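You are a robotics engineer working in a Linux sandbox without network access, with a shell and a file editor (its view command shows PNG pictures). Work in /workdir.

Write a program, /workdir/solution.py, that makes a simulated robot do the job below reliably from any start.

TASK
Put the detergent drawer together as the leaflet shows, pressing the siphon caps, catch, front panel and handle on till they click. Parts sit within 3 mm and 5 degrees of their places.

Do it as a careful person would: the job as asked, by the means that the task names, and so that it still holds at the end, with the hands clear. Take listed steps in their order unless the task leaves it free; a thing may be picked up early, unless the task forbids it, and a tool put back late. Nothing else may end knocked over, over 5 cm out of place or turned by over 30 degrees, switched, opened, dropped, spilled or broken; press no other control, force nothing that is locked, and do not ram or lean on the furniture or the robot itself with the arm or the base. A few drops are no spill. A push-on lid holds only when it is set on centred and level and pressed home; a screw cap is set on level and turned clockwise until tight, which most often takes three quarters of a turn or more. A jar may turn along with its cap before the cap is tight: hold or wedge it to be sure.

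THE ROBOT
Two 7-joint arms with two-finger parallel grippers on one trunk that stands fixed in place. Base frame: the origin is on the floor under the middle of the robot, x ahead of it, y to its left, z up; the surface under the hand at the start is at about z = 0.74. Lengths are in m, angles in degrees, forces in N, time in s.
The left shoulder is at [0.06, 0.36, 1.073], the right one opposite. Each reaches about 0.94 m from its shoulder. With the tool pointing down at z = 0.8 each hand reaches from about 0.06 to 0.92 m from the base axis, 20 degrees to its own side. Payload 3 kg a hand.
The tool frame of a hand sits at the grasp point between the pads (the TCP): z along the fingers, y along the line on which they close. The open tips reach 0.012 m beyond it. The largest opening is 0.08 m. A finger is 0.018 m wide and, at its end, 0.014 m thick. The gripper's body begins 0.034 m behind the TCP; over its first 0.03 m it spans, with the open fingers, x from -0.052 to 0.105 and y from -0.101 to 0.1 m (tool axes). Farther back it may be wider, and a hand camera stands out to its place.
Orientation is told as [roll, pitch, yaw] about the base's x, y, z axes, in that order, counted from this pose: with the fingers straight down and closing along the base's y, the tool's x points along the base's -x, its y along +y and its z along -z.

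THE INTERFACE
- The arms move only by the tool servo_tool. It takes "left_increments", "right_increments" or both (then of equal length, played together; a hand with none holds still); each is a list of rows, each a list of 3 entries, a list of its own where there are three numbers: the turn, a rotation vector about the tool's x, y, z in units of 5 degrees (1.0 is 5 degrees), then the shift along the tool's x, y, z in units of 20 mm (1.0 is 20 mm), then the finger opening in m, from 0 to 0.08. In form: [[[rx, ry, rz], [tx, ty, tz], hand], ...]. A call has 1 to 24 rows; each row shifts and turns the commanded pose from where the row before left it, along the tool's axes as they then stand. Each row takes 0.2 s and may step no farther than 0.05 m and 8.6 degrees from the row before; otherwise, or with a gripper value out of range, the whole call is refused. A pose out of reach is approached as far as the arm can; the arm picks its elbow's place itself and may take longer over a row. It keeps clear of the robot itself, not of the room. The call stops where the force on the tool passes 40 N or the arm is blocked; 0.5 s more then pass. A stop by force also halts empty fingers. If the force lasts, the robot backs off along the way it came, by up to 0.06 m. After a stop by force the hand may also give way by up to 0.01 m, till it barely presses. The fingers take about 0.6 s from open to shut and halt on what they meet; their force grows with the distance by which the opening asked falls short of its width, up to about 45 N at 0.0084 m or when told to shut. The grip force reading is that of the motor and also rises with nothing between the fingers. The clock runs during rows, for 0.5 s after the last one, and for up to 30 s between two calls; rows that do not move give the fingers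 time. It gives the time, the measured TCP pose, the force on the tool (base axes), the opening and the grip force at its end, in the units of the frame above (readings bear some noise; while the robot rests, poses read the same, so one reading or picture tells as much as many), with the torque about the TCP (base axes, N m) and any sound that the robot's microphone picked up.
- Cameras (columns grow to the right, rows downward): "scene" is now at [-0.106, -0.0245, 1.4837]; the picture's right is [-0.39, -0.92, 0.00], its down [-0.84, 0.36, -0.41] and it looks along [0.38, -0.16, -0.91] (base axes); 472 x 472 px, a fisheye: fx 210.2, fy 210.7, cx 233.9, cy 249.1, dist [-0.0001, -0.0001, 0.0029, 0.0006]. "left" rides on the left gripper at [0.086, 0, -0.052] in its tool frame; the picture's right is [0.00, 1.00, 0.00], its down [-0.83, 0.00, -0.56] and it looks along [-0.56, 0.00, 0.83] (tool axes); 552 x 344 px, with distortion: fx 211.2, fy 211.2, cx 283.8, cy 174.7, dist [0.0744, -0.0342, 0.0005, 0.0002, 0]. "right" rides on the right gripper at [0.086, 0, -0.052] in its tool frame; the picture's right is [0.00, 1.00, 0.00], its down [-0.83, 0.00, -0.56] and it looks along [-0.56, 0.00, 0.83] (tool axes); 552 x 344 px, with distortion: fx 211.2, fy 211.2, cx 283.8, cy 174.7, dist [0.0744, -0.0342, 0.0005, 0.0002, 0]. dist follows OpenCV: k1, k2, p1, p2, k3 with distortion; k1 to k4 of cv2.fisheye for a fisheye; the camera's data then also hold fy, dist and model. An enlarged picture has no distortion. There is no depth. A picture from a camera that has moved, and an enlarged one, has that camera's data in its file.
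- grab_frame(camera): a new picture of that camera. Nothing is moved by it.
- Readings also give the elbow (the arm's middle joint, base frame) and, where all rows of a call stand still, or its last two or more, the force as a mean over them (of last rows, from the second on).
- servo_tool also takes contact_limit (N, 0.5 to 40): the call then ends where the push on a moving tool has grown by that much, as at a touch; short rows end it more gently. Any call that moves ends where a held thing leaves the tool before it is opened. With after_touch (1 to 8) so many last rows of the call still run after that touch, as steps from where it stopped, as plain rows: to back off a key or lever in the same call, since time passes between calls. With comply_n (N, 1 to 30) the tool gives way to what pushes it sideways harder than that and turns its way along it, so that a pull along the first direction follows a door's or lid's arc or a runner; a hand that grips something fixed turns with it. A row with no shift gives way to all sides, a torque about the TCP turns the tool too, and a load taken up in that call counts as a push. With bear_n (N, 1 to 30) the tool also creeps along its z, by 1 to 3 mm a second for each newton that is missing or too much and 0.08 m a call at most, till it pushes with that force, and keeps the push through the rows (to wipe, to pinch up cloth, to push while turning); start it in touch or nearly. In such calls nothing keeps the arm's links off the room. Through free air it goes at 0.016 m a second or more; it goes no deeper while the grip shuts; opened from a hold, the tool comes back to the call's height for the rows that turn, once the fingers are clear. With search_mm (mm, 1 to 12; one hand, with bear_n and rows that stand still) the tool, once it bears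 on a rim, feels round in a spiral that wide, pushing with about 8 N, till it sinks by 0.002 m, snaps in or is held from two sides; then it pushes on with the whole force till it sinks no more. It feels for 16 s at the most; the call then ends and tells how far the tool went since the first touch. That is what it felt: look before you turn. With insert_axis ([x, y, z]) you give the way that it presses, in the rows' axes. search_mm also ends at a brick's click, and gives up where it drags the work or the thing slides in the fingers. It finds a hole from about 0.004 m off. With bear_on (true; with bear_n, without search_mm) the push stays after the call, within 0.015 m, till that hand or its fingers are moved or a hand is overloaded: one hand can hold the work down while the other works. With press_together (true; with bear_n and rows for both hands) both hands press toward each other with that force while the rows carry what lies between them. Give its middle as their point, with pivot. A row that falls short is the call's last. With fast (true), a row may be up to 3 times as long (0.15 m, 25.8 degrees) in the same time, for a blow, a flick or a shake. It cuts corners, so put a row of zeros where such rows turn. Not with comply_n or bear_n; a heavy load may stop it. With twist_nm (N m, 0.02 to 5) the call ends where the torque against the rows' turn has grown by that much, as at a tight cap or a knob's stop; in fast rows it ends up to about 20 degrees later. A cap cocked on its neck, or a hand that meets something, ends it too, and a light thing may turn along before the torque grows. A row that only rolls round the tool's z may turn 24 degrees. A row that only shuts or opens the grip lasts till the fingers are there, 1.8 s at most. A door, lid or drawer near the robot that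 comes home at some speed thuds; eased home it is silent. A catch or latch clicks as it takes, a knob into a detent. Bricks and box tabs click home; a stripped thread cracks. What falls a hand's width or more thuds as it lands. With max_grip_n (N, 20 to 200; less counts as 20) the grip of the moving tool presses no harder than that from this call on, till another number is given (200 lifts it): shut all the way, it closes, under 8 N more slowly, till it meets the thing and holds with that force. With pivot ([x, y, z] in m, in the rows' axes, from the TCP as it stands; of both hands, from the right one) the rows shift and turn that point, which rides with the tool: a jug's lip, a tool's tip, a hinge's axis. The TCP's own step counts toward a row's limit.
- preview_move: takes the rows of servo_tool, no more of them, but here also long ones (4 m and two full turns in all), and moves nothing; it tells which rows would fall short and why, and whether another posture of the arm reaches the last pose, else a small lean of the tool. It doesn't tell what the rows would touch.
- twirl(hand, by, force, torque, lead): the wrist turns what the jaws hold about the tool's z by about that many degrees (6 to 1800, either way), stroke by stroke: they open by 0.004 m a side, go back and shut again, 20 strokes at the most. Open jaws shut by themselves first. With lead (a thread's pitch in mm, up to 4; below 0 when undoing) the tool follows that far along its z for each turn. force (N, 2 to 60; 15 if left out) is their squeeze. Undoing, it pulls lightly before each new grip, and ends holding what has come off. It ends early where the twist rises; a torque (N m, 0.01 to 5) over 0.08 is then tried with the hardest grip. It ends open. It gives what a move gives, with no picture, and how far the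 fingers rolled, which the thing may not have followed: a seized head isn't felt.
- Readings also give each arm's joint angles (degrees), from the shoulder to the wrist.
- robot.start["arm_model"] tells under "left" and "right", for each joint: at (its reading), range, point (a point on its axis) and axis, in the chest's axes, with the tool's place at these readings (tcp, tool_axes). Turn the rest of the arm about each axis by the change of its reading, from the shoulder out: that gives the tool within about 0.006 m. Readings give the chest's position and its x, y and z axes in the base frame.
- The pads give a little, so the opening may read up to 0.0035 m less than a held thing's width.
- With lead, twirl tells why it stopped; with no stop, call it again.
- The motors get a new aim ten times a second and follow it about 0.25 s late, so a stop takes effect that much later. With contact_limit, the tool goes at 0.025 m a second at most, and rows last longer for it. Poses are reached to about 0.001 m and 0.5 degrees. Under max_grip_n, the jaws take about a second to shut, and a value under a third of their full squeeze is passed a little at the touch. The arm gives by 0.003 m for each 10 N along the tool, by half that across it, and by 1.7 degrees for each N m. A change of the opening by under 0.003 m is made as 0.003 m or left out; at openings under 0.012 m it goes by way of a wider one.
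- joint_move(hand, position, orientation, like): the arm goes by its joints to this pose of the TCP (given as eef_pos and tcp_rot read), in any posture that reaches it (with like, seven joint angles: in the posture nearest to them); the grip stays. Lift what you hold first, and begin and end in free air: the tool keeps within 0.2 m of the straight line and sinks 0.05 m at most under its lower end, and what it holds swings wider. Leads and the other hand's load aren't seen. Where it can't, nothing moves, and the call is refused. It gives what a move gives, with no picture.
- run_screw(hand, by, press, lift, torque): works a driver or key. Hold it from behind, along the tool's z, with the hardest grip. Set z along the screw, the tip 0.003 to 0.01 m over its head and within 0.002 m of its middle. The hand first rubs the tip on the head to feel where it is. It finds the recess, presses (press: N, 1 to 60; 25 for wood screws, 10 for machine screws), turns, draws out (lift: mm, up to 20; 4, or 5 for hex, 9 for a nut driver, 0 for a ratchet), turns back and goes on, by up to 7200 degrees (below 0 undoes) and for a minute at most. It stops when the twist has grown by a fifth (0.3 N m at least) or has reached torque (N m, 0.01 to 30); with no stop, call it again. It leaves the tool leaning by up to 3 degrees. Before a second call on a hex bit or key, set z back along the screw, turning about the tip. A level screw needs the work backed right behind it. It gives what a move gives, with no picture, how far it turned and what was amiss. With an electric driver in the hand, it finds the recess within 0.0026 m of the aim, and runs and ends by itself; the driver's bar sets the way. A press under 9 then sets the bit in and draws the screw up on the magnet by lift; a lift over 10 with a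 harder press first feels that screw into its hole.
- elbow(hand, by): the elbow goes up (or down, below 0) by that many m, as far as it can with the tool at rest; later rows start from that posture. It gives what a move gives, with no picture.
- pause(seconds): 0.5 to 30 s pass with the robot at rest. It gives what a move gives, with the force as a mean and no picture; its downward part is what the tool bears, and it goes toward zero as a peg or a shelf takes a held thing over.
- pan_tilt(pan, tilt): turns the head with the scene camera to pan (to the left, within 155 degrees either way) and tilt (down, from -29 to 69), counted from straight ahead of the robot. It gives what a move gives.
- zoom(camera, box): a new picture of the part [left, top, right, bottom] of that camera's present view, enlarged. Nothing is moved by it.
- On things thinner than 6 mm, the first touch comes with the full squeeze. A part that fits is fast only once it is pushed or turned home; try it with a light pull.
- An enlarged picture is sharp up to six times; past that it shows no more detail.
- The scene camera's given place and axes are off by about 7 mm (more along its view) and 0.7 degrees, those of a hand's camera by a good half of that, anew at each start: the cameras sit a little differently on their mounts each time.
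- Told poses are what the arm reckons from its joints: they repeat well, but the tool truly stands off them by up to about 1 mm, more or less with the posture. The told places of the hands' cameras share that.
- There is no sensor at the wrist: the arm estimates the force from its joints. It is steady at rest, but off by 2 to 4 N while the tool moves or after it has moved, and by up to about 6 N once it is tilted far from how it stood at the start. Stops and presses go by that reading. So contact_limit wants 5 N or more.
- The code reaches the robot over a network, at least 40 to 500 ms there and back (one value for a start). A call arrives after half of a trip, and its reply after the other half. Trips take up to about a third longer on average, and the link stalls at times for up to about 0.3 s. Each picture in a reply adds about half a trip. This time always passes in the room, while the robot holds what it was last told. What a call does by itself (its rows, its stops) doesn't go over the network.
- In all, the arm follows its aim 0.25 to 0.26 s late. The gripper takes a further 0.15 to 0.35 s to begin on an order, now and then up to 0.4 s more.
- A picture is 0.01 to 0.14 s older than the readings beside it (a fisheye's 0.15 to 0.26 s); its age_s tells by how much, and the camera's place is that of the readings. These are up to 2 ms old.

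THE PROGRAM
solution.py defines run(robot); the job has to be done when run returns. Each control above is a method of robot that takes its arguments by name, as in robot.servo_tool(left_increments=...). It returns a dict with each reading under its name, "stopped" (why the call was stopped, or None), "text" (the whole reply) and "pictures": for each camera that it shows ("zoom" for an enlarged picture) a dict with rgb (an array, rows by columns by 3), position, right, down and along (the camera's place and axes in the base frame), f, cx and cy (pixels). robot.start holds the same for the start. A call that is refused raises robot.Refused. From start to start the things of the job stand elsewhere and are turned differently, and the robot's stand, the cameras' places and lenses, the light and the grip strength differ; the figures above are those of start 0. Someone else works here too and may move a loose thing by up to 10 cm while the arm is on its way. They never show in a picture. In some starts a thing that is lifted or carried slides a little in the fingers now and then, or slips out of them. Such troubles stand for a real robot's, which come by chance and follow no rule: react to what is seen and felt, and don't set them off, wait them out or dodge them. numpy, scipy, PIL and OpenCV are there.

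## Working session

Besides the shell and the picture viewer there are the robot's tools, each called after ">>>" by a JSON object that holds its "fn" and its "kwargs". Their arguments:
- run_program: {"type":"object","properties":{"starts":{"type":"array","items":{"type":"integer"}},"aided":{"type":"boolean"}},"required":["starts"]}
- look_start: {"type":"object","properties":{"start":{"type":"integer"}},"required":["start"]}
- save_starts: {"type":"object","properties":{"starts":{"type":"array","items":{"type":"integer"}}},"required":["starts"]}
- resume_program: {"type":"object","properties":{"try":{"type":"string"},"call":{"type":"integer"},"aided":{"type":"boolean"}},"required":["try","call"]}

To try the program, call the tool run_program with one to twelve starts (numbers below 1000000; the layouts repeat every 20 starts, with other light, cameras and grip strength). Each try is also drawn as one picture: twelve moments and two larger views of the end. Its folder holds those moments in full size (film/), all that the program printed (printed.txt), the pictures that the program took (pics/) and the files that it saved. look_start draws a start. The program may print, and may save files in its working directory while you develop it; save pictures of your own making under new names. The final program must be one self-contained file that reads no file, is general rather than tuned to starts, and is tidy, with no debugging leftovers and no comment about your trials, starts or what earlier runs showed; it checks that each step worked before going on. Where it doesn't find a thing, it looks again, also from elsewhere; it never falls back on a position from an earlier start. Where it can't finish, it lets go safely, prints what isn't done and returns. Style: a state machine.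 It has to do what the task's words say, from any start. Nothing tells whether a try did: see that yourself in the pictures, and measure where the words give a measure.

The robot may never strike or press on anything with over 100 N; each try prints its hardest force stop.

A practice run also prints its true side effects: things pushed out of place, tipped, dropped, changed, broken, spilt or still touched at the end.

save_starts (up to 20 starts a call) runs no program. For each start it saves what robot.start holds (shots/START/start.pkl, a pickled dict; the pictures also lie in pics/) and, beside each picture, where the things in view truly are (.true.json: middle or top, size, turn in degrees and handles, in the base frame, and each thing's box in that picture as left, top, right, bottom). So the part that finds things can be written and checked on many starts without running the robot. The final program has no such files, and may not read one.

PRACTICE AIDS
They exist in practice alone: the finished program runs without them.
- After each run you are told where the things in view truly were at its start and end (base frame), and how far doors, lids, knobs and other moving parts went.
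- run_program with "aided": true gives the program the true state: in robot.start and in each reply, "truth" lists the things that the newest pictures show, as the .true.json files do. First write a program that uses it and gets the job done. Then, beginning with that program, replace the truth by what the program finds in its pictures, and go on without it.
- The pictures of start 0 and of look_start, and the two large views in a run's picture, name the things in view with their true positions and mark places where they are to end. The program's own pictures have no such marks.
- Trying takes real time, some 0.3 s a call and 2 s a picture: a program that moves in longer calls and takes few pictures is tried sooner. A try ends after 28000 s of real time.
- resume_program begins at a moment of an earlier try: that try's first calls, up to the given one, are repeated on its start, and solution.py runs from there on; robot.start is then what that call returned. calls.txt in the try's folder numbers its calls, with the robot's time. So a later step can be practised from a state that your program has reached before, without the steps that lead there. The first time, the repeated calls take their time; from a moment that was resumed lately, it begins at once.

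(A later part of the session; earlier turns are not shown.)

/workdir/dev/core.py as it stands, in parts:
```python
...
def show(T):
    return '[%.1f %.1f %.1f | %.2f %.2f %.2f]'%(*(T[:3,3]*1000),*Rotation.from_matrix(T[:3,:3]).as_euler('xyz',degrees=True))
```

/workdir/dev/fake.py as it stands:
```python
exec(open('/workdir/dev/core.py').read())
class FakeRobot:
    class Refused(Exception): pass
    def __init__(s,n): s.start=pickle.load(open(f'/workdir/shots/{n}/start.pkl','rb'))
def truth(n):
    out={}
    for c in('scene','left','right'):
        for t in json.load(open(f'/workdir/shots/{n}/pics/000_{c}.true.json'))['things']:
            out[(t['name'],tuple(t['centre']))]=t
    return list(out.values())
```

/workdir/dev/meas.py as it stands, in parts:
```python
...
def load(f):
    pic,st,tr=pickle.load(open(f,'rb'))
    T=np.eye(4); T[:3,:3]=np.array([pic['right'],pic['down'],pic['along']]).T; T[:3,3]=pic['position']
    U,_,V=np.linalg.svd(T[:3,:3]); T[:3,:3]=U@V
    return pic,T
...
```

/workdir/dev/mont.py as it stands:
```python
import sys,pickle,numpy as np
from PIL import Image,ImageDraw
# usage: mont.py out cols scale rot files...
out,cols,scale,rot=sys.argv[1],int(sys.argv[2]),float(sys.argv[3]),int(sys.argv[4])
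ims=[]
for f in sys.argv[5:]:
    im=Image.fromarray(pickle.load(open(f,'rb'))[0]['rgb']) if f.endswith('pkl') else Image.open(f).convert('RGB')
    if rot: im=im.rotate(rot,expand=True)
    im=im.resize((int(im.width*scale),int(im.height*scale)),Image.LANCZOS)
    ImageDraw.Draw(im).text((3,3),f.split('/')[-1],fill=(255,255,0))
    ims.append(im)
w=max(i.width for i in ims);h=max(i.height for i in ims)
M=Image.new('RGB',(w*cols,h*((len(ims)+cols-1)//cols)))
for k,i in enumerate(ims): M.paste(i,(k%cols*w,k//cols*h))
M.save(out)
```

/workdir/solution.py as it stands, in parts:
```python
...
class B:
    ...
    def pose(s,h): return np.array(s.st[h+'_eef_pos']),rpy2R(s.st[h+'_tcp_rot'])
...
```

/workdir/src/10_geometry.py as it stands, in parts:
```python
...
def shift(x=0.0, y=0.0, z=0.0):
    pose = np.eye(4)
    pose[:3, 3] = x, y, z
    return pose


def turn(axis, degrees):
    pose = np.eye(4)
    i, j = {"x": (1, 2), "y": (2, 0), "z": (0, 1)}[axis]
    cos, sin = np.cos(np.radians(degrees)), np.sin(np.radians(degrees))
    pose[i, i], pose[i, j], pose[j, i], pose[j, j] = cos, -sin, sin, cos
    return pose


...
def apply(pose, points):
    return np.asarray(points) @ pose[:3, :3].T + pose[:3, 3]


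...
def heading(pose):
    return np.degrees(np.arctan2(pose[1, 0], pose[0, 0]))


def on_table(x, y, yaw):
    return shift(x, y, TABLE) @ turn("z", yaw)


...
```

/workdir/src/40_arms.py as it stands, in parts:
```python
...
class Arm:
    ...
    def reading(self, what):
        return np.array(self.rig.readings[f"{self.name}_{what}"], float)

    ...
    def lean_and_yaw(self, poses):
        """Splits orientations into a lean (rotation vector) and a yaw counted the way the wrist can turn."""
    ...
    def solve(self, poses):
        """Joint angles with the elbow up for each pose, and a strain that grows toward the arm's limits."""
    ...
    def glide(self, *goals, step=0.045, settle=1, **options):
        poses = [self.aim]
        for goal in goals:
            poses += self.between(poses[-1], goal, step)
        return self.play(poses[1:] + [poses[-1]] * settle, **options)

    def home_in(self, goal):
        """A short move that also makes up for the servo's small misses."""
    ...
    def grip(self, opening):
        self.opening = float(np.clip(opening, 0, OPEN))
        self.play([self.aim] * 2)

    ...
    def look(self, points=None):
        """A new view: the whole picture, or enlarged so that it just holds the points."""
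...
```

View /workdir/start0/pics/000_scene.png

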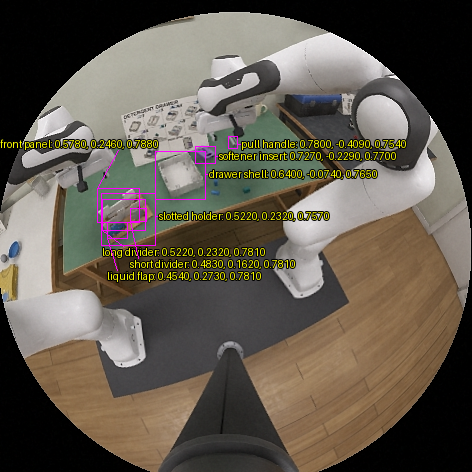

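```bash
cd /workdir && python3 - <<'E'
exec(open('dev/fake.py').read())
for n in range(20):
    print(n, end=': ')
    for t in truth(n):
        if t['name'] in('long divider','short divider','liquid flap','front panel'): continue
        print(t['name'].split()[-1],'(%.2f %.2f y%d%s)'%(t['centre'][0],t['centre'][1],t['yaw'],' t%d'%t['tilt'] if t['tilt'] else ''),end=' ')
    print()
E
python3 dev/mont.py /tmp/a.png 3 1 0 shots/0/pics/000_left.png shots/0/pics/000_right.png shots/8/pics/000_left.png shots/8/pics/000_right.png shots/14/pics/000_left.png shots/14/pics/000_right.png shots/17/pics/000_left.png shots/17/pics/000_right.png shots/4/pics/000_left.png; ls runs/006_start1 runs/004_start1 runs/003_start1; cat runs/006_start1/printed.txt | head -40
```

```text
0: shell (0.64 -0.07 y-86) insert (0.73 -0.23 y-70) cap (0.47 -0.19 y49 t85) cap (0.52 -0.21 y-60) catch (0.43 -0.33 y-90) handle (0.78 -0.41 y-4) holder (0.52 0.23 y-76) 
1: shell (0.55 -0.05 y-92) insert (0.59 -0.23 y-108) cap (0.54 -0.31 y-77) cap (0.48 -0.23 y-81) catch (0.50 -0.39 y-56) handle (0.59 -0.35 y-85) holder (0.58 0.22 y-105) 
2: shell (0.62 0.01 y82) insert (0.47 0.19 y139) cap (0.61 -0.15 y-52 t85) catch (0.56 -0.27 y-4 t90) handle (0.67 -0.28 y-62) holder (0.67 0.31 y-106) leaflet (0.93 -0.03 y-92) 
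3: shell (0.65 -0.08 y-90) insert (0.72 -0.29 y-2) cap (0.57 -0.20 y160 t85) cap (0.56 -0.28 y36 t85) catch (0.60 -0.37 y-112) handle (0.63 -0.29 y68) holder (0.61 0.19 y-66) 
4: shell (0.62 -0.08 y180) insert (0.79 -0.29 y58) cap (0.65 -0.28 y55 t85) cap (0.70 -0.27 y-95) catch (0.62 -0.41 y-87) handle (0.66 -0.47 y-1) holder (0.72 0.20 y-107) 
5: shell (0.53 -0.15 y-123) insert (0.61 -0.35 y-172) cap (0.50 -0.35 y-168 t85) cap (0.49 -0.43 y-83) catch (0.40 -0.35 y-75 t90) handle (0.62 -0.51 y-29) holder (0.55 0.15 y-109) leaflet (0.90 -0.18 y-86) 
6: shell (0.61 -0.13 y-94) insert (0.61 -0.32 y-158) cap (0.53 -0.28 y69 t85) cap (0.52 -0.43 y-55) catch (0.58 -0.45 y157 t90) handle (0.69 -0.49 y-115) holder (0.66 0.19 y-85) leaflet (0.93 -0.08 y-105) 
7: shell (0.66 -0.04 y7) insert (0.84 -0.34 y5) cap (0.49 -0.04 y-85 t85) cap (0.54 -0.24 y-92) catch (0.55 -0.30 y-79) handle (0.73 -0.27 y-111) holder (0.69 0.30 y-96) 
8: shell (0.68 -0.24 y-9) insert (0.51 -0.08 y16) cap (0.54 -0.24 y-166 t85) cap (0.49 -0.25 y-117) catch (0.47 -0.41 y-13 t90) handle (0.63 -0.45 y98) holder (0.62 0.16 y-106) 
9: shell (0.67 -0.11 y-82) insert (0.77 -0.30 y-108) cap (0.57 -0.29 y117 t85) cap (0.62 -0.38 y7 t85) catch (0.66 -0.50 y142 t90) handle (0.73 -0.47 y79) holder (0.75 0.15 y-100) 
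10: shell (0.69 -0.06 y-124) insert (0.73 -0.25 y84) cap (0.62 -0.27 y70 t85) cap (0.55 -0.31 y-121) catch (0.66 -0.38 y-63) handle (0.71 -0.42 y-88) holder (0.61 0.23 y-70) 
11: shell (0.74 -0.10 y65) insert (0.74 -0.27 y-96) cap (0.52 -0.26 y-59) cap (0.55 -0.20 y-97) catch (0.51 -0.35 y-84) handle (0.76 -0.43 y12) holder (0.75 0.17 y-96) 
12: shell (0.57 -0.01 y106) insert (0.65 -0.20 y43) cap (0.42 -0.17 y149 t85) cap (0.55 -0.24 y-130 t85) catch (0.44 -0.23 y-56) handle (0.76 -0.38 y-114) holder (0.65 0.26 y-75) leaflet (0.91 -0.13 y-91) 
13: shell (0.55 -0.05 y-171) insert (0.37 -0.06 y177) cap (0.57 -0.21 y-114) cap (0.53 -0.33 y-66) catch (0.40 -0.32 y28 t90) handle (0.60 -0.32 y-73) holder (0.46 0.23 y-90) leaflet (0.88 0.06 y-93) 
14: shell (0.83 -0.09 y-6) insert (0.66 -0.44 y99) cap (0.61 0.01 y-128 t85) cap (0.61 -0.16 y-122) catch (0.57 -0.32 y-99) handle (0.73 -0.31 y-146) holder (0.67 0.30 y-71) 
15: shell (0.54 0.06 y-89) insert (0.63 -0.18 y95) cap (0.48 -0.08 y-51) cap (0.57 -0.09 y-84) catch (0.46 -0.17 y-96) handle (0.73 -0.15 y-77) holder (0.52 0.35 y-94) leaflet (0.92 0.17 y-91) 
16: shell (0.68 0.02 y93) insert (0.79 -0.16 y172) cap (0.64 -0.20 y-94 t85) cap (0.60 -0.21 y-69) catch (0.70 -0.23 y-82) handle (0.79 -0.31 y122) holder (0.62 0.26 y-88) 
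17: shell (0.66 -0.03 y4) insert (0.86 0.02 y-172) cap (0.65 -0.18 y-94) cap (0.51 -0.23 y-90) catch (0.66 -0.23 y-98) handle (0.75 -0.26 y177) holder (0.64 0.28 y-93) 
18: shell (0.73 0.02 y-88) insert (0.86 -0.12 y78) cap (0.76 -0.10 y53 t85) cap (0.57 -0.21 y-98) catch (0.75 -0.17 y-56) handle (0.90 -0.29 y-133) holder (0.73 0.27 y-67) 
19: shell (0.56 -0.01 y2) insert (0.76 -0.20 y-50) cap (0.59 -0.21 y106 t85) cap (0.54 -0.17 y-96) catch (0.68 -0.28 y-119) handle (0.62 -0.41 y-103) holder (0.67 0.26 y-102) 
runs/003_start1:
calls.txt
film
film.png
pics
printed.txt
solution.py

runs/004_start1:
L00.pkl
L01.pkl
L02.pkl
L03.pkl
L10.pkl
L11.pkl
L12.pkl
L13.pkl
L20.pkl
L21.pkl
S_top.pkl
S_top0.pkl
S_top1.pkl
S_top2.pkl
S_top3.pkl
S_top4.pkl
S_top5.pkl
S_y-180.pkl
S_y-90.pkl
S_y0.pkl
S_y90.pkl
calls.txt
film
film.png
pics
printed.txt
solution.py

runs/006_start1:
G0.pkl
G1.pkl
G2.pkl
G3.pkl
G4.pkl
calls.txt
film
film.png
pics
printed.txt
solution.py
arrive [ 599.6 -101.3  950. ] [0.0, 0.0, -0.1] [0.5, -0.2, 0.7] 0.08 2.5
pause [ 599.5 -101.4  950. ] [0.0, 0.0, -0.1] [0.4, -0.3, 0.8] 0.08 3.6
pause [ 599.5 -101.3  949.9] [0.0, 0.0, 0.0] [0.5, -0.3, 0.8] 0.08 4.7
pause [ 599.5 -101.3  949.9] [0.0, 0.0, 0.0] [0.3, -0.3, 0.8] 0.08 5.8
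zero [ 599.7 -100.2  950.2] [0.0, 0.0, 0.0] [0.1, -0.6, 0.3] 0.08 7.3
zero [ 599.8 -100.2  950.1] [0.0, 0.0, 0.0] [0.1, -0.5, 0.3] 0.08 8.1
zero [ 599.8 -100.2  950.2] [0.0, 0.0, 0.0] [0.2, -0.6, 0.2] 0.08 8.9
zero [ 599.8 -100.2  950.2] [0.0, 0.0, 0.0] [0.2, -0.7, 0.5] 0.08 9.6
+0.5y [ 599.8 -100.2  950.2] [0.0, 0.0, 0.0] [0.0, -0.7, 0.3] 0.08 10.4
+0.5y [599.8 -99.3 949.9] [0.0, 0.0, 0.0] [-0.4, 0.4, 0.4] 0.08 11.2
+0.5y [599.9 -98.1 949.8] [0.0, 0.0, 0.0] [-0.2, 0.1, -0.3] 0.08 12.0
+0.5y [599.9 -98.2 949.9] [0.0, 0.0, 0.0] [-0.3, 0.2, -0.5] 0.08 12.8
+0.5y [600.1 -97.1 949.7] [0.0, 0.0, 0.0] [-0.5, -0.5, -0.2] 0.08 13.6
-0.5y [599.8 -98.1 949.9] [0.0, 0.0, -0.1] [-0.5, -0.3, -1.0] 0.08 14.3
-0.5y [599.8 -98.  949.9] [0.0, 0.0, 0.0] [-0.7, -0.4, -0.9] 0.08 15.1
-0.5y [599.8 -99.4 949.8] [0.0, 0.0, -0.1] [-1.0, 0.3, -0.9] 0.08 15.9
+0.2rz [599.7 -99.3 949.8] [0.0, 0.0, 0.0] [-0.9, 0.2, -0.8] 0.08 16.7
+0.2rz [599.7 -99.3 949.8] [0.0, 0.0, -0.5] [-1.3, -0.5, 0.3] 0.08 17.5
+0.2rz [599.7 -99.3 949.8] [0.0, 0.0, -0.5] [-1.2, -0.4, 0.2] 0.08 18.3
+0.2rz [599.7 -99.3 949.8] [0.0, 0.0, -0.5] [-1.3, -0.5, 0.3] 0.08 19.1
down10 [599.7 -98.9 939.8] [0.0, 0.0, -0.5] [-1.0, -0.3, 0.2] 0.08 20.6
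down10 [600.1 -99.1 930.1] [0.0, 0.0, -0.5] [-0.9, 0.3, 0.9] 0.08 22.2
down10 [600.3 -99.1 920.1] [0.0, 0.0, -0.5] [-2.2, -0.1, -0.5] 0.08 23.8
up10 [599.9 -99.2 930.6] [0.0, 0.0, -0.5] [-0.5, -0.3, -0.9] 0.08 25.4
up10 [599.8 -99.4 940.1] [0.0, 0.0, -0.5] [-0.9, 0.5, 0.2] 0.08 27.0
up10 [599.8 -99.1 950.4] [0.0, 0.0, -0.6] [-1.0, -0.2, -0.1] 0.08 28.6
again [ 599.9 -100.3  949. ] [0.0, 0.0, -0.1] [0.3, 1.3, -0.1] 0.08 29.5
again [ 599.9 -100.3  950.3] [0.0, 0.0, -0.1] [0.0, 1.5, -0.7] 0.08 30.3
again [600.  -99.3 950.2] [0.0, 0.0, 0.0] [-0.6, 1.7, -0.5] 0.08 31.1
again [ 600.  -100.3  950.3] [0.0, 0.0, -0.1] [-0.7, 1.2, -0.3] 0.08 31.9
left moved [ 600.5 -100.2  950.1] [0.0, 0.0, -0.1] [-0.7, 0.5, -0.4] 0.08 35.2
turn [600.  -99.8 950. ] [0.0, 0.2, 90.2] [-0.6, -0.2, -0.1] 0.08 38.4
shut [600.  -99.8 949.9] [0.0, 0.2, 90.0] [-0.6, -0.3, -0.3] 0.0 40.4
{'stopped': None, 'text': 'right hand would fall short: row 2 (row 2: the arm would meet the other arm; short by 0.195 m and 0.0 degrees; no clear posture reaches the last pose from here)', 'right hand would fall short': 'row 2 (row 2: the arm would meet the other arm; short by 0.195 m and 0.0 degrees; no clear posture reaches the last pose from here)', 'pictures': {}}
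t: 43.0
left_eef_pos: [0.6003, 0.1501, 0.93]
left_tcp_rot: [0.0, -40.0, -90.0]
left_contact_force: [-2.3, -0.3, -2.4]
left_ft_torque: [-0.24, -0.05, 0.19]
left_grip_width: 0.08
```

View /tmp/a.png

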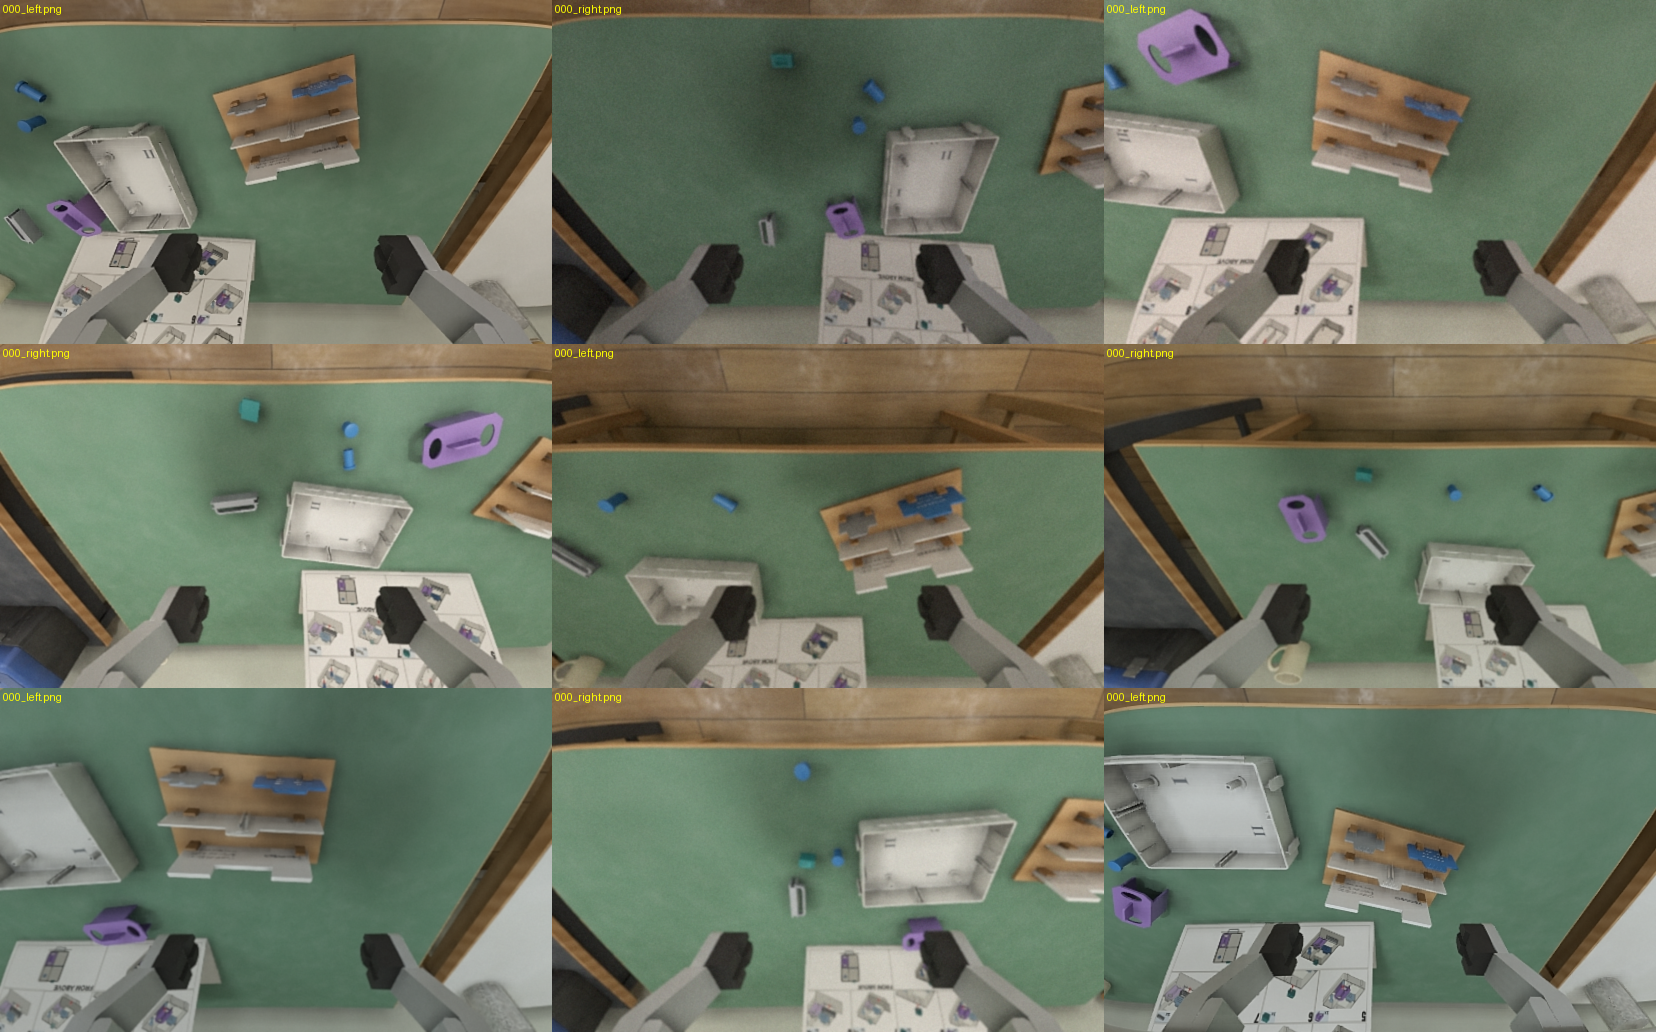

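```bash
cd /workdir && head -20 runs/006_start1/calls.txt; ls runs/006_start1/pics | head -20; tail -45 runs/006_start1/printed.txt; python3 - <<'E'
exec(open('dev/core.py').read())
L,B=pickle.load(open('dev/cal2.pkl','rb'))
for k,T in B.items(): print(k,show(T))
print(L)
E
```

```text
1 2.5 s servo_tool
2 3.6 s pause
3 4.7 s pause
4 5.8 s pause
5 7.3 s servo_tool
6 8.1 s servo_tool
7 8.9 s servo_tool
8 9.6 s servo_tool
9 10.4 s servo_tool
10 11.2 s servo_tool
11 12.0 s servo_tool
12 12.8 s servo_tool
13 13.6 s servo_tool
14 14.3 s servo_tool
15 15.1 s servo_tool
16 15.9 s servo_tool
17 16.7 s servo_tool
18 17.5 s servo_tool
19 18.3 s servo_tool
20 19.1 s servo_tool
000_left.json
000_left.png
000_right.json
000_right.png
000_scene.json
000_scene.png
038_zoom.json
038_zoom.png
040_zoom.json
040_zoom.png
041_zoom.json
041_zoom.png
044_zoom.json
044_zoom.png
045_right.json
045_right.png
+0.5y [599.8 -99.3 949.9] [0.0, 0.0, 0.0] [-0.4, 0.4, 0.4] 0.08 11.2
+0.5y [599.9 -98.1 949.8] [0.0, 0.0, 0.0] [-0.2, 0.1, -0.3] 0.08 12.0
+0.5y [599.9 -98.2 949.9] [0.0, 0.0, 0.0] [-0.3, 0.2, -0.5] 0.08 12.8
+0.5y [600.1 -97.1 949.7] [0.0, 0.0, 0.0] [-0.5, -0.5, -0.2] 0.08 13.6
-0.5y [599.8 -98.1 949.9] [0.0, 0.0, -0.1] [-0.5, -0.3, -1.0] 0.08 14.3
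-0.5y [599.8 -98.  949.9] [0.0, 0.0, 0.0] [-0.7, -0.4, -0.9] 0.08 15.1
-0.5y [599.8 -99.4 949.8] [0.0, 0.0, -0.1] [-1.0, 0.3, -0.9] 0.08 15.9
+0.2rz [599.7 -99.3 949.8] [0.0, 0.0, 0.0] [-0.9, 0.2, -0.8] 0.08 16.7
+0.2rz [599.7 -99.3 949.8] [0.0, 0.0, -0.5] [-1.3, -0.5, 0.3] 0.08 17.5
+0.2rz [599.7 -99.3 949.8] [0.0, 0.0, -0.5] [-1.2, -0.4, 0.2] 0.08 18.3
+0.2rz [599.7 -99.3 949.8] [0.0, 0.0, -0.5] [-1.3, -0.5, 0.3] 0.08 19.1
down10 [599.7 -98.9 939.8] [0.0, 0.0, -0.5] [-1.0, -0.3, 0.2] 0.08 20.6
down10 [600.1 -99.1 930.1] [0.0, 0.0, -0.5] [-0.9, 0.3, 0.9] 0.08 22.2
down10 [600.3 -99.1 920.1] [0.0, 0.0, -0.5] [-2.2, -0.1, -0.5] 0.08 23.8
up10 [599.9 -99.2 930.6] [0.0, 0.0, -0.5] [-0.5, -0.3, -0.9] 0.08 25.4
up10 [599.8 -99.4 940.1] [0.0, 0.0, -0.5] [-0.9, 0.5, 0.2] 0.08 27.0
up10 [599.8 -99.1 950.4] [0.0, 0.0, -0.6] [-1.0, -0.2, -0.1] 0.08 28.6
again [ 599.9 -100.3  949. ] [0.0, 0.0, -0.1] [0.3, 1.3, -0.1] 0.08 29.5
again [ 599.9 -100.3  950.3] [0.0, 0.0, -0.1] [0.0, 1.5, -0.7] 0.08 30.3
again [600.  -99.3 950.2] [0.0, 0.0, 0.0] [-0.6, 1.7, -0.5] 0.08 31.1
again [ 600.  -100.3  950.3] [0.0, 0.0, -0.1] [-0.7, 1.2, -0.3] 0.08 31.9
left moved [ 600.5 -100.2  950.1] [0.0, 0.0, -0.1] [-0.7, 0.5, -0.4] 0.08 35.2
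turn [600.  -99.8 950. ] [0.0, 0.2, 90.2] [-0.6, -0.2, -0.1] 0.08 38.4
shut [600.  -99.8 949.9] [0.0, 0.2, 90.0] [-0.6, -0.3, -0.3] 0.0 40.4
{'stopped': None, 'text': 'right hand would fall short: row 2 (row 2: the arm would meet the other arm; short by 0.195 m and 0.0 degrees; no clear posture reaches the last pose from here)', 'right hand would fall short': 'row 2 (row 2: the arm would meet the other arm; short by 0.195 m and 0.0 degrees; no clear posture reaches the last pose from here)', 'pictures': {}}
t: 43.0
left_eef_pos: [0.6003, 0.1501, 0.93]
left_tcp_rot: [0.0, -40.0, -90.0]
left_contact_force: [-2.3, -0.3, -2.4]
left_ft_torque: [-0.24, -0.05, 0.19]
left_grip_width: 0.08
left_grip_force: 0.1
left_joint angles: [4.9, 15.8, 9.0, 124.0, 56.1, 45.5, -119.3]
left_elbow: [0.223, 0.3329, 1.3552]
right_eef_pos: [0.5501, -0.3005, 1.0005]
right_tcp_rot: [0.2, 0.0, -0.1]
right_contact_force: [-0.5, -0.3, -1.4]
right_ft_torque: [0.03, 0.09, 0.01]
right_grip_width: 0.0
right_grip_force: 22.4
right_joint angles: [-3.3, -4.1, 10.1, 134.5, 1.2, 49.5, 6.2]
right_elbow: [0.1192, -0.349, 1.3941]
chest position: [-0.0003, -0.0, 1.073]
chest axes: [[1.0, -0.0001, 0.0], [0.0001, 1.0, 0.0], [0.0, 0.0, 1.0]]
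head pan, tilt: [-8.7, 43.9]
shell [549.7 -47.1 740.0 | -0.01 0.08 -91.75]
holder [578.0 222.1 739.8 | 0.07 0.12 -105.41]
insert [587.0 -227.8 740.2 | 0.01 -0.00 -107.42]
handle [593.0 -348.4 740.0 | -0.07 -0.03 -85.17]
catch [499.4 -390.2 740.0 | 0.02 -0.00 -55.77]
cap [541.7 -309.2 739.9 | 0.00 -0.01 -77.10]
long divider [578.3 222.1 750.2 | 0.27 0.11 -105.45]
short divider [509.6 181.2 750.2 | -0.05 0.03 -105.45]
flap [540.6 292.3 750.3 | 0.32 0.15 -105.38]
panel [631.7 207.4 750.5 | 0.38 0.11 -105.45]
{'left': array([ 0.  ,  0.  , -0.  ,  0.01, -0.  , -0.01, -0.  ]), 'right': array([ 0.  , -0.  ,  0.  , -0.  ,  0.01,  0.  , -0.  ])}
```

```bash
cd /workdir && python3 dev/mont.py /tmp/a.png 3 1 180 runs/004_start1/L0[0-3].pkl runs/004_start1/L1[0-3].pkl runs/004_start1/L2[01].pkl
```

```text
(no output)
```

View /tmp/a.png

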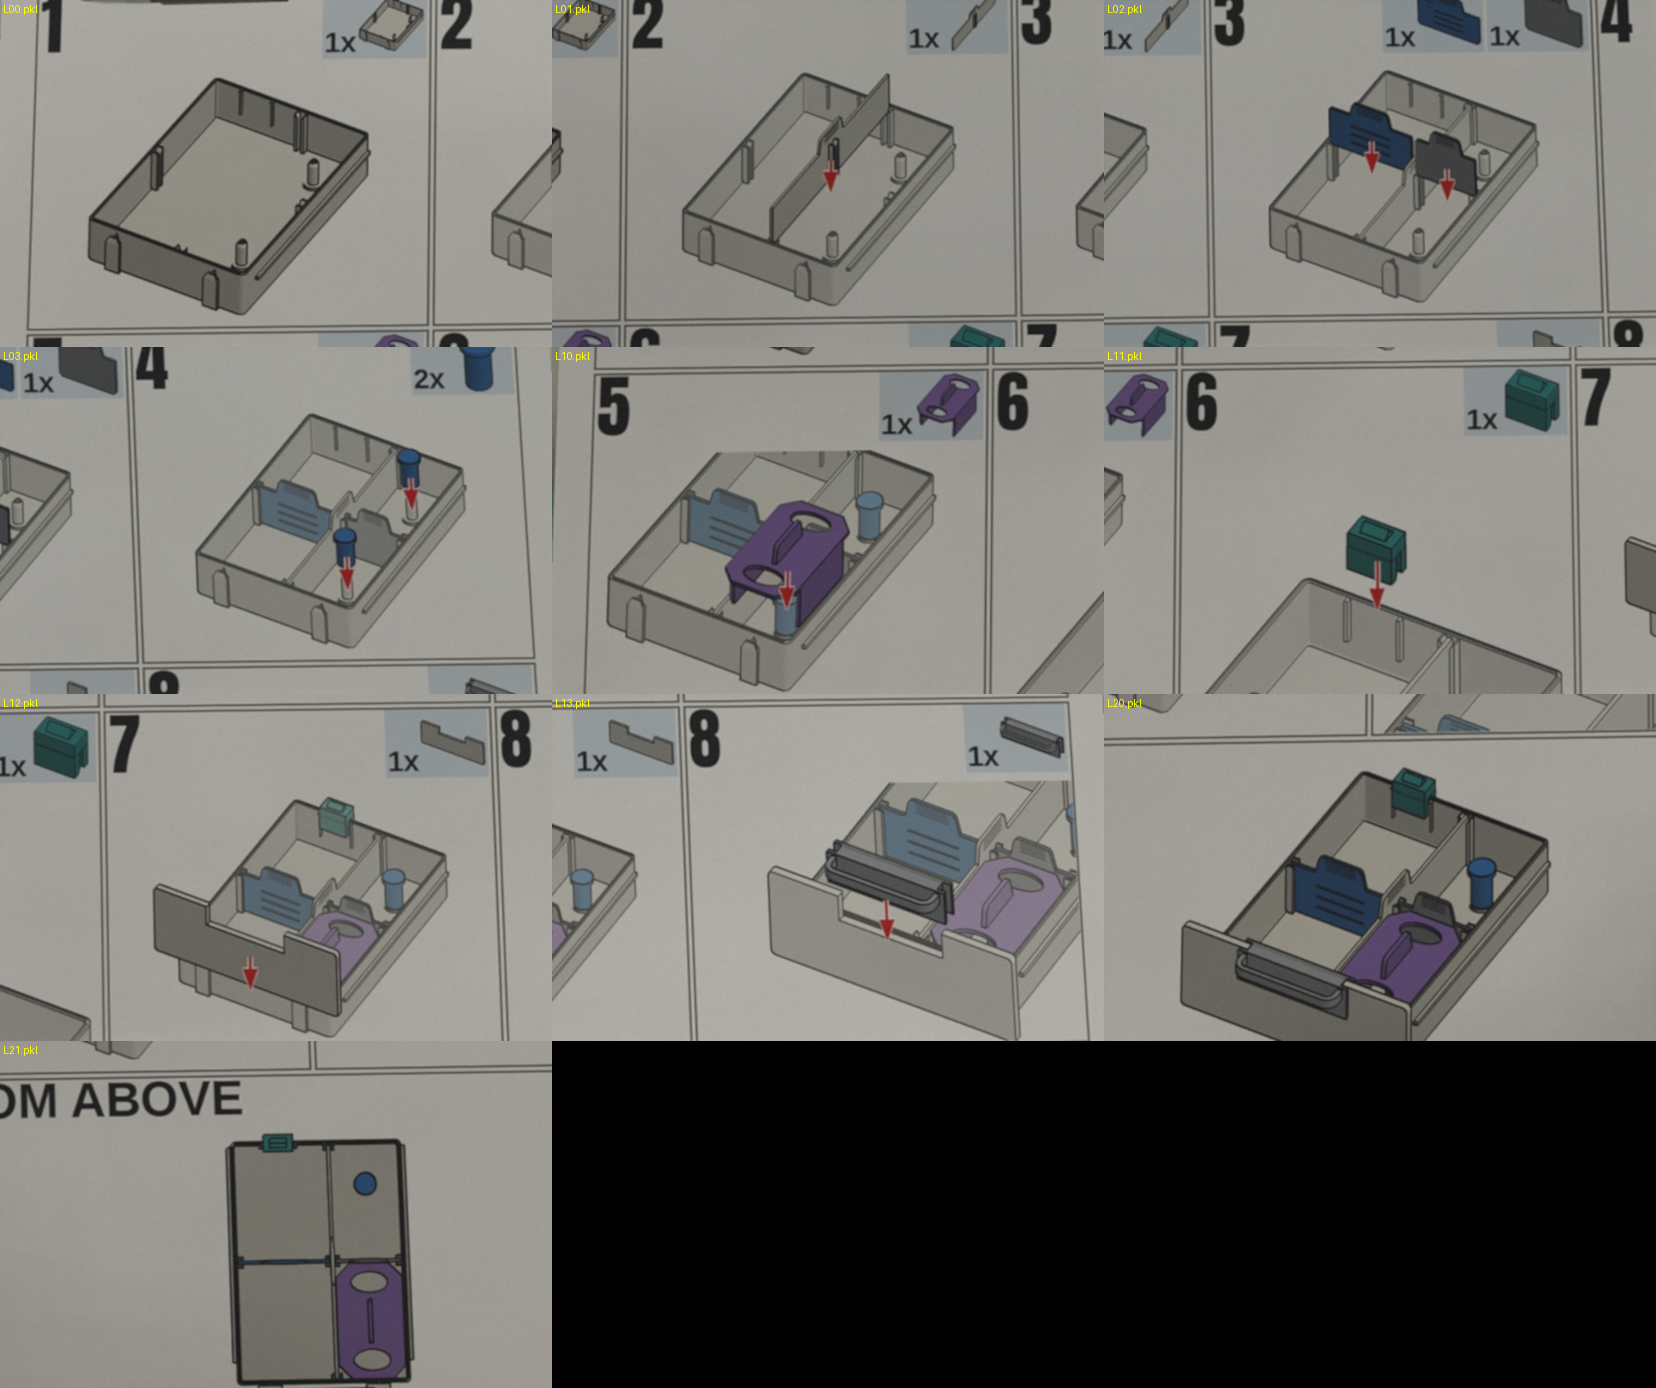

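```bash
cd /workdir && cat > dev/build.py <<'E'
"""usage: build.py [extra files...]  -> solution.py = src/[0-8]*.py + extras"""
import glob,sys
files=sorted(glob.glob('/workdir/src/[0-8]*.py'))+sys.argv[1:]
open('/workdir/solution.py','w').write(''.join(open(f).read() for f in files))
print(sum(1 for _ in open('/workdir/solution.py')),'lines')
E
cat > /tmp/gen.py <<'E'
import pickle,numpy as np
L,B=pickle.load(open('/workdir/dev/cal2.pkl','rb'))
open('/workdir/dev/exp1_data.py','w').write('\nLERR=%r\nPOSES=%r\n'%({k:v.tolist() for k,v in L.items()},{k:v.round(6).tolist() for k,v in B.items()}))
E
python3 /tmp/gen.py
cat > dev/exp1.py <<'E'

import pickle
def show(T):
    return '[%.1f %.1f %.1f | %.2f %.2f %.2f]'%(*(T[:3,3]*1000),*Rotation.from_matrix(T[:3,:3]).as_euler('xyz',degrees=True))
def run(robot):
    rig=Rig(robot); L,R=rig.arms
    for a in rig.arms: a.lens.error=np.array(LERR[a.name])
    P={k:np.array(v) for k,v in POSES.items()}
    P['cap2']=on_table(0.477,-0.235,0)
    S=P['shell']
    known=set(robot.start)
    def rep(tag,a,goal=None):
        r=rig.readings
        extra=[l for l in r['text'].split('\n') if not l.startswith(('left_','right_','chest','head','t:'))]
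        print(tag,a.name,'t',r['t'],'off',show(inv(goal)@a.pose) if goal is not None else show(a.pose),'F',a.reading('contact_force'),'T',a.reading('ft_torque'),'w',a.width,a.reading('grip_force'),r['stopped'],extra)
    def snap(tag,a,pts):
        v=a.look(pts); pickle.dump((dict(rgb=v.rgb,position=v.told[:3,3],right=v.told[:3,0],down=v.told[:3,1],along=v.told[:3,2],f=v.f,cx=v.middle[0],cy=v.middle[1],dist=v.bend),{k:x for k,x in rig.readings.items() if k!='pictures'},rig.readings.get('truth')),open(tag+'.pkl','wb'))
    def up(T,h): return shift(0,0,h)@T
    def at(T,z): T=T.copy(); T[2,3]=z; return T
    def job(name,key,a,seat,h,yaws,syms,opening,rise,early=0.0,press=None):
        best=None
        for y in yaws:
            G=shift(0,0,h)@turn('z',y)@DOWN
            for s in syms:
                pick,place=P[key]@G,S@seat@turn('z',s)@G
                c=a.solve([pick,place])[1].sum()+1e-3*(abs(a.lean_and_yaw(pick)[1])+abs(a.lean_and_yaw(place)[1]))
                if best is None or c<best[0]: best=c,pick,place,G
        c,pick,place,G=best
        print('==',name,c,show(pick),show(place))
        a.opening=opening
        a.glide(at(a.aim,0.95),at(pick,0.95),up(pick,0.04))
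        a.home_in(up(pick,0.04)); a.glide(pick,step=0.015,settle=2); rep('at pick',a,pick)
        a.grip(0); rep('gripped',a,pick)
        a.glide(up(pick,0.05),step=0.012); rep('lifted',a,up(pick,0.05))
        a.glide(at(pick,0.95),at(place,0.95),up(place,rise))
        a.home_in(up(place,rise)); rep('hover',a,up(place,rise))
        snap(key+'_hover',a,apply(a.pose@inv(G),SHAPES[name].corners))
        for k in range(2):
            st=a.glide(up(place,early-0.004),step=0.004,contact_limit=(8,15)[k]); rep('down%d'%k,a,place)
            if early: break
        if press and not early:
            a.glide(up(a.aim,-0.012),step=0.002,contact_limit=25); rep('press',a,place)
        a.aim=a.pose
        a.grip(opening); rep('opened',a,place)
        a.glide(up(a.aim,0.05),step=0.015); rep('off',a,place)
        snap(key+'_done',a,apply(S@seat,SHAPES[name].corners))
        if early:
            a.grip(0); top=place@shift(0,0,-0.0123)
            a.glide(up(top,0.012),step=0.01)
            for lim in (8,20,30):
                a.glide(up(a.aim,-0.02),step=0.002,contact_limit=lim); rep('push',a,top)
            a.glide(up(a.aim,0.05),step=0.015); a.grip(0.05)
        for t in rig.readings.get('truth') or []:
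            T=inv(S)@on_table(t['centre'][0],t['centre'][1],t['yaw'])
            if np.abs(T[:2,3]).max()<0.14: print('   truth',t['name'],(T[:2,3]*1000).round(1),t['foot_top_z'],round(heading(T)),t['tilt'])
    def park(a):
        a.glide(at(a.aim,1.0),a.parking)
    park(R)
    job('long divider','long divider',L,shift(.012,0,.003)@turn('z',90),0.06,(0,180),(0,180),0.02,0.055)
    job('flap','flap',L,shift(-.03325,0,.003),0.06,(0,180),(0,180),0.02,0.055)
    job('short divider','short divider',L,shift(.04525,0,.003),0.06,(0,180),(0,180),0.02,0.055)
    park(L)
    job('cap','cap',R,shift(.045,.07,.005)@turn('z',90),0.033,range(0,360,30),(0,180),0.034,0.035,press=1)
    job('cap','cap2',R,shift(.045,-.055,.005)@turn('z',90),0.033,range(0,360,30),(0,180),0.034,0.035,press=1)
    job('insert','insert',R,shift(.04525,-.05425,.003),0.058,(90,270),(0,180),0.02,0.055)
    job('catch','catch',R,shift(-.035,.1085,.033),0.027,(0,180),(0,180),0.03,0.025,press=1)
    park(R)
    job('panel','panel',L,shift(0,-.1208,.001),0.053,(0,180),(0,),0.022,0.055,early=0.014)
    park(L)
    job('handle','handle',R,shift(0,-.1288,.049),0.025,(0,180),(0,),0.045,0.035,press=1)
    park(R)
E
python3 dev/build.py dev/exp1_data.py dev/exp1.py
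```

```text
814 lines
```

>>> {"fn": "run_program", "kwargs": {"starts": [1], "aided": true}}

```text
start 1: the program ran to its end; ended at 308 s after 177 calls; force stops 0; side effects: none; picture: runs/007_start1/film.png
truly, at the start (base frame, m): drawer shell middle [0.546, -0.047, 0.765], turned -92.0 degrees; long divider middle [0.578, 0.221, 0.781], turned -15.0 degrees; short divider middle [0.51, 0.18, 0.781], turned -105.0 degrees; liquid flap middle [0.541, 0.291, 0.781], turned -105.0 degrees; softener insert middle [0.587, -0.227, 0.77], turned -108.0 degrees; siphon cap middle [0.542, -0.309, 0.756], turned -77.0 degrees; siphon cap middle [0.477, -0.235, 0.756], turned -81.0 degrees; stop catch middle [0.499, -0.39, 0.755], turned -56.0 degrees; front panel middle [0.635, 0.205, 0.788], turned -105.0 degrees; pull handle middle [0.593, -0.348, 0.754], turned -85.0 degrees; slotted holder middle [0.578, 0.221, 0.757], turned -105.0 degrees
truly, at the end (base frame, m): drawer shell middle [0.553, -0.045, 0.765], turned -92.0 degrees; long divider middle [0.556, -0.057, 0.775], turned -92.0 degrees; short divider middle [0.555, -0.091, 0.775], turned 88.0 degrees; liquid flap middle [0.558, -0.012, 0.775], turned 87.0 degrees; softener insert middle [0.501, -0.088, 0.774], turned -92.0 degrees; siphon cap middle [0.625, -0.093, 0.764], turned -3.0 degrees; stop catch middle [0.668, -0.011, 0.796], turned 91.0 degrees; front panel middle [0.373, -0.046, 0.747], turned -89.0 degrees; pull handle middle [0.417, -0.043, 0.753], turned -91.0 degrees; slotted holder middle [0.578, 0.221, 0.757], turned -106.0 degrees
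9 0
   truth softener insert [ 44.5 -53.4] [0.744, 0.804] 0 0
   truth siphon cap [44.7 69.7] [0.747, 0.78] 90 0
   truth siphon cap [ 44.5 -54.4] [0.747, 0.78] 10 0
   truth stop catch [-38.5 109.2] [0.775, 0.817] -177 30
== handle 0.18308074998196738 [593.0 -348.4 765.0 | 179.93 -0.03 -85.17] [421.0 -43.3 814.1 | 179.99 0.08 -91.75]
at pick right t 281.7 off [0.8 1.0 -1.0 | 0.07 0.28 -0.17] F [0.2 1.  0.8] T [-0.25  0.01  0.12] w 0.0445 0.0 None ["right joints allow a turn about the tool's z of: [250.0, -160.0]"]
gripped right t 283.6 off [0.8 1.1 -1.1 | 0.07 0.28 -0.17] F [0.2 1.  0.9] T [-0.28  0.01  0.12] w 0.0279 29.1 None ["right joints allow a turn about the tool's z of: [250.0, -160.0]"]
lifted right t 285.4 off [0.0 0.9 -1.0 | 0.07 0.28 -0.17] F [ 0.9 -0.1 -1.5] T [-0.12  0.09 -0.09] w 0.0279 29.3 None ["right joints allow a turn about the tool's z of: [250.0, -160.0]"]
hover right t 293.9 off [-0.0 -0.6 -0.6 | 0.01 -0.22 0.05] F [-0.4  0.6 -0.1] T [-0.27  0.05 -0.1 ] w 0.0279 29.2 None ["right joints allow a turn about the tool's z of: [170.0, -200.0]"]
down0 right t 296.8 off [1.2 1.5 4.4 | -0.09 0.28 0.05] F [ 0.5 -0.2  0.1] T [-0.13  0.01  0.14] w 0.0279 28.9 None ["right joints allow a turn about the tool's z of: [210.0, -210.0]"]
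down1 right t 297.8 off [1.2 1.5 4.4 | -0.09 0.28 0.05] F [0.5 0.  0.1] T [-0.14  0.03  0.14] w 0.0279 29.2 None ["right joints allow a turn about the tool's z of: [210.0, -210.0]"]
press right t 300.0 off [1.0 1.6 12.5 | 0.31 0.38 0.25] F [-3.8 -1.2 10.5] T [-0.18 -0.21  0.06] w 0.0279 28.7 None ["right joints allow a turn about the tool's z of: [210.0, -210.0]"]
opened right t 301.8 off [1.0 1.6 12.0 | 0.41 0.28 0.25] F [-0.9  0.8  1.3] T [-0.14 -0.08  0.11] w 0.0449 0.0 None ["right joints allow a turn about the tool's z of: [210.0, -210.0]"]
off right t 303.4 off [1.0 1.9 -33.0 | -0.09 0.28 -0.25] F [-2.   0.2 -1.2] T [-0.13 -0.2   0.01] w 0.0449 0.0 None ["right joints allow a turn about the tool's z of: [170.0, -200.0]"]
   truth drawer shell [-2.2  3.2] [0.74, 0.79] 0 0
   truth long divider [9.7 6.6] [0.744, 0.806] 0 0
   truth short divider [43.7  6.6] [0.744, 0.806] 180 0
   truth liquid flap [-35.4   7.2] [0.744, 0.806] 179 0
   truth softener insert [ 42.3 -47.4] [0.744, 0.804] 0 0
   truth siphon cap [43.5 76.6] [0.747, 0.78] 89 0
   truth siphon cap [ 42.3 -47.4] [0.747, 0.78] 10 0
   truth stop catch [-39.7 117.1] [0.775, 0.817] -177 30
   truth pull handle [-1.000e-01 -1.328e+02] [0.736, 0.77] 1 14
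```

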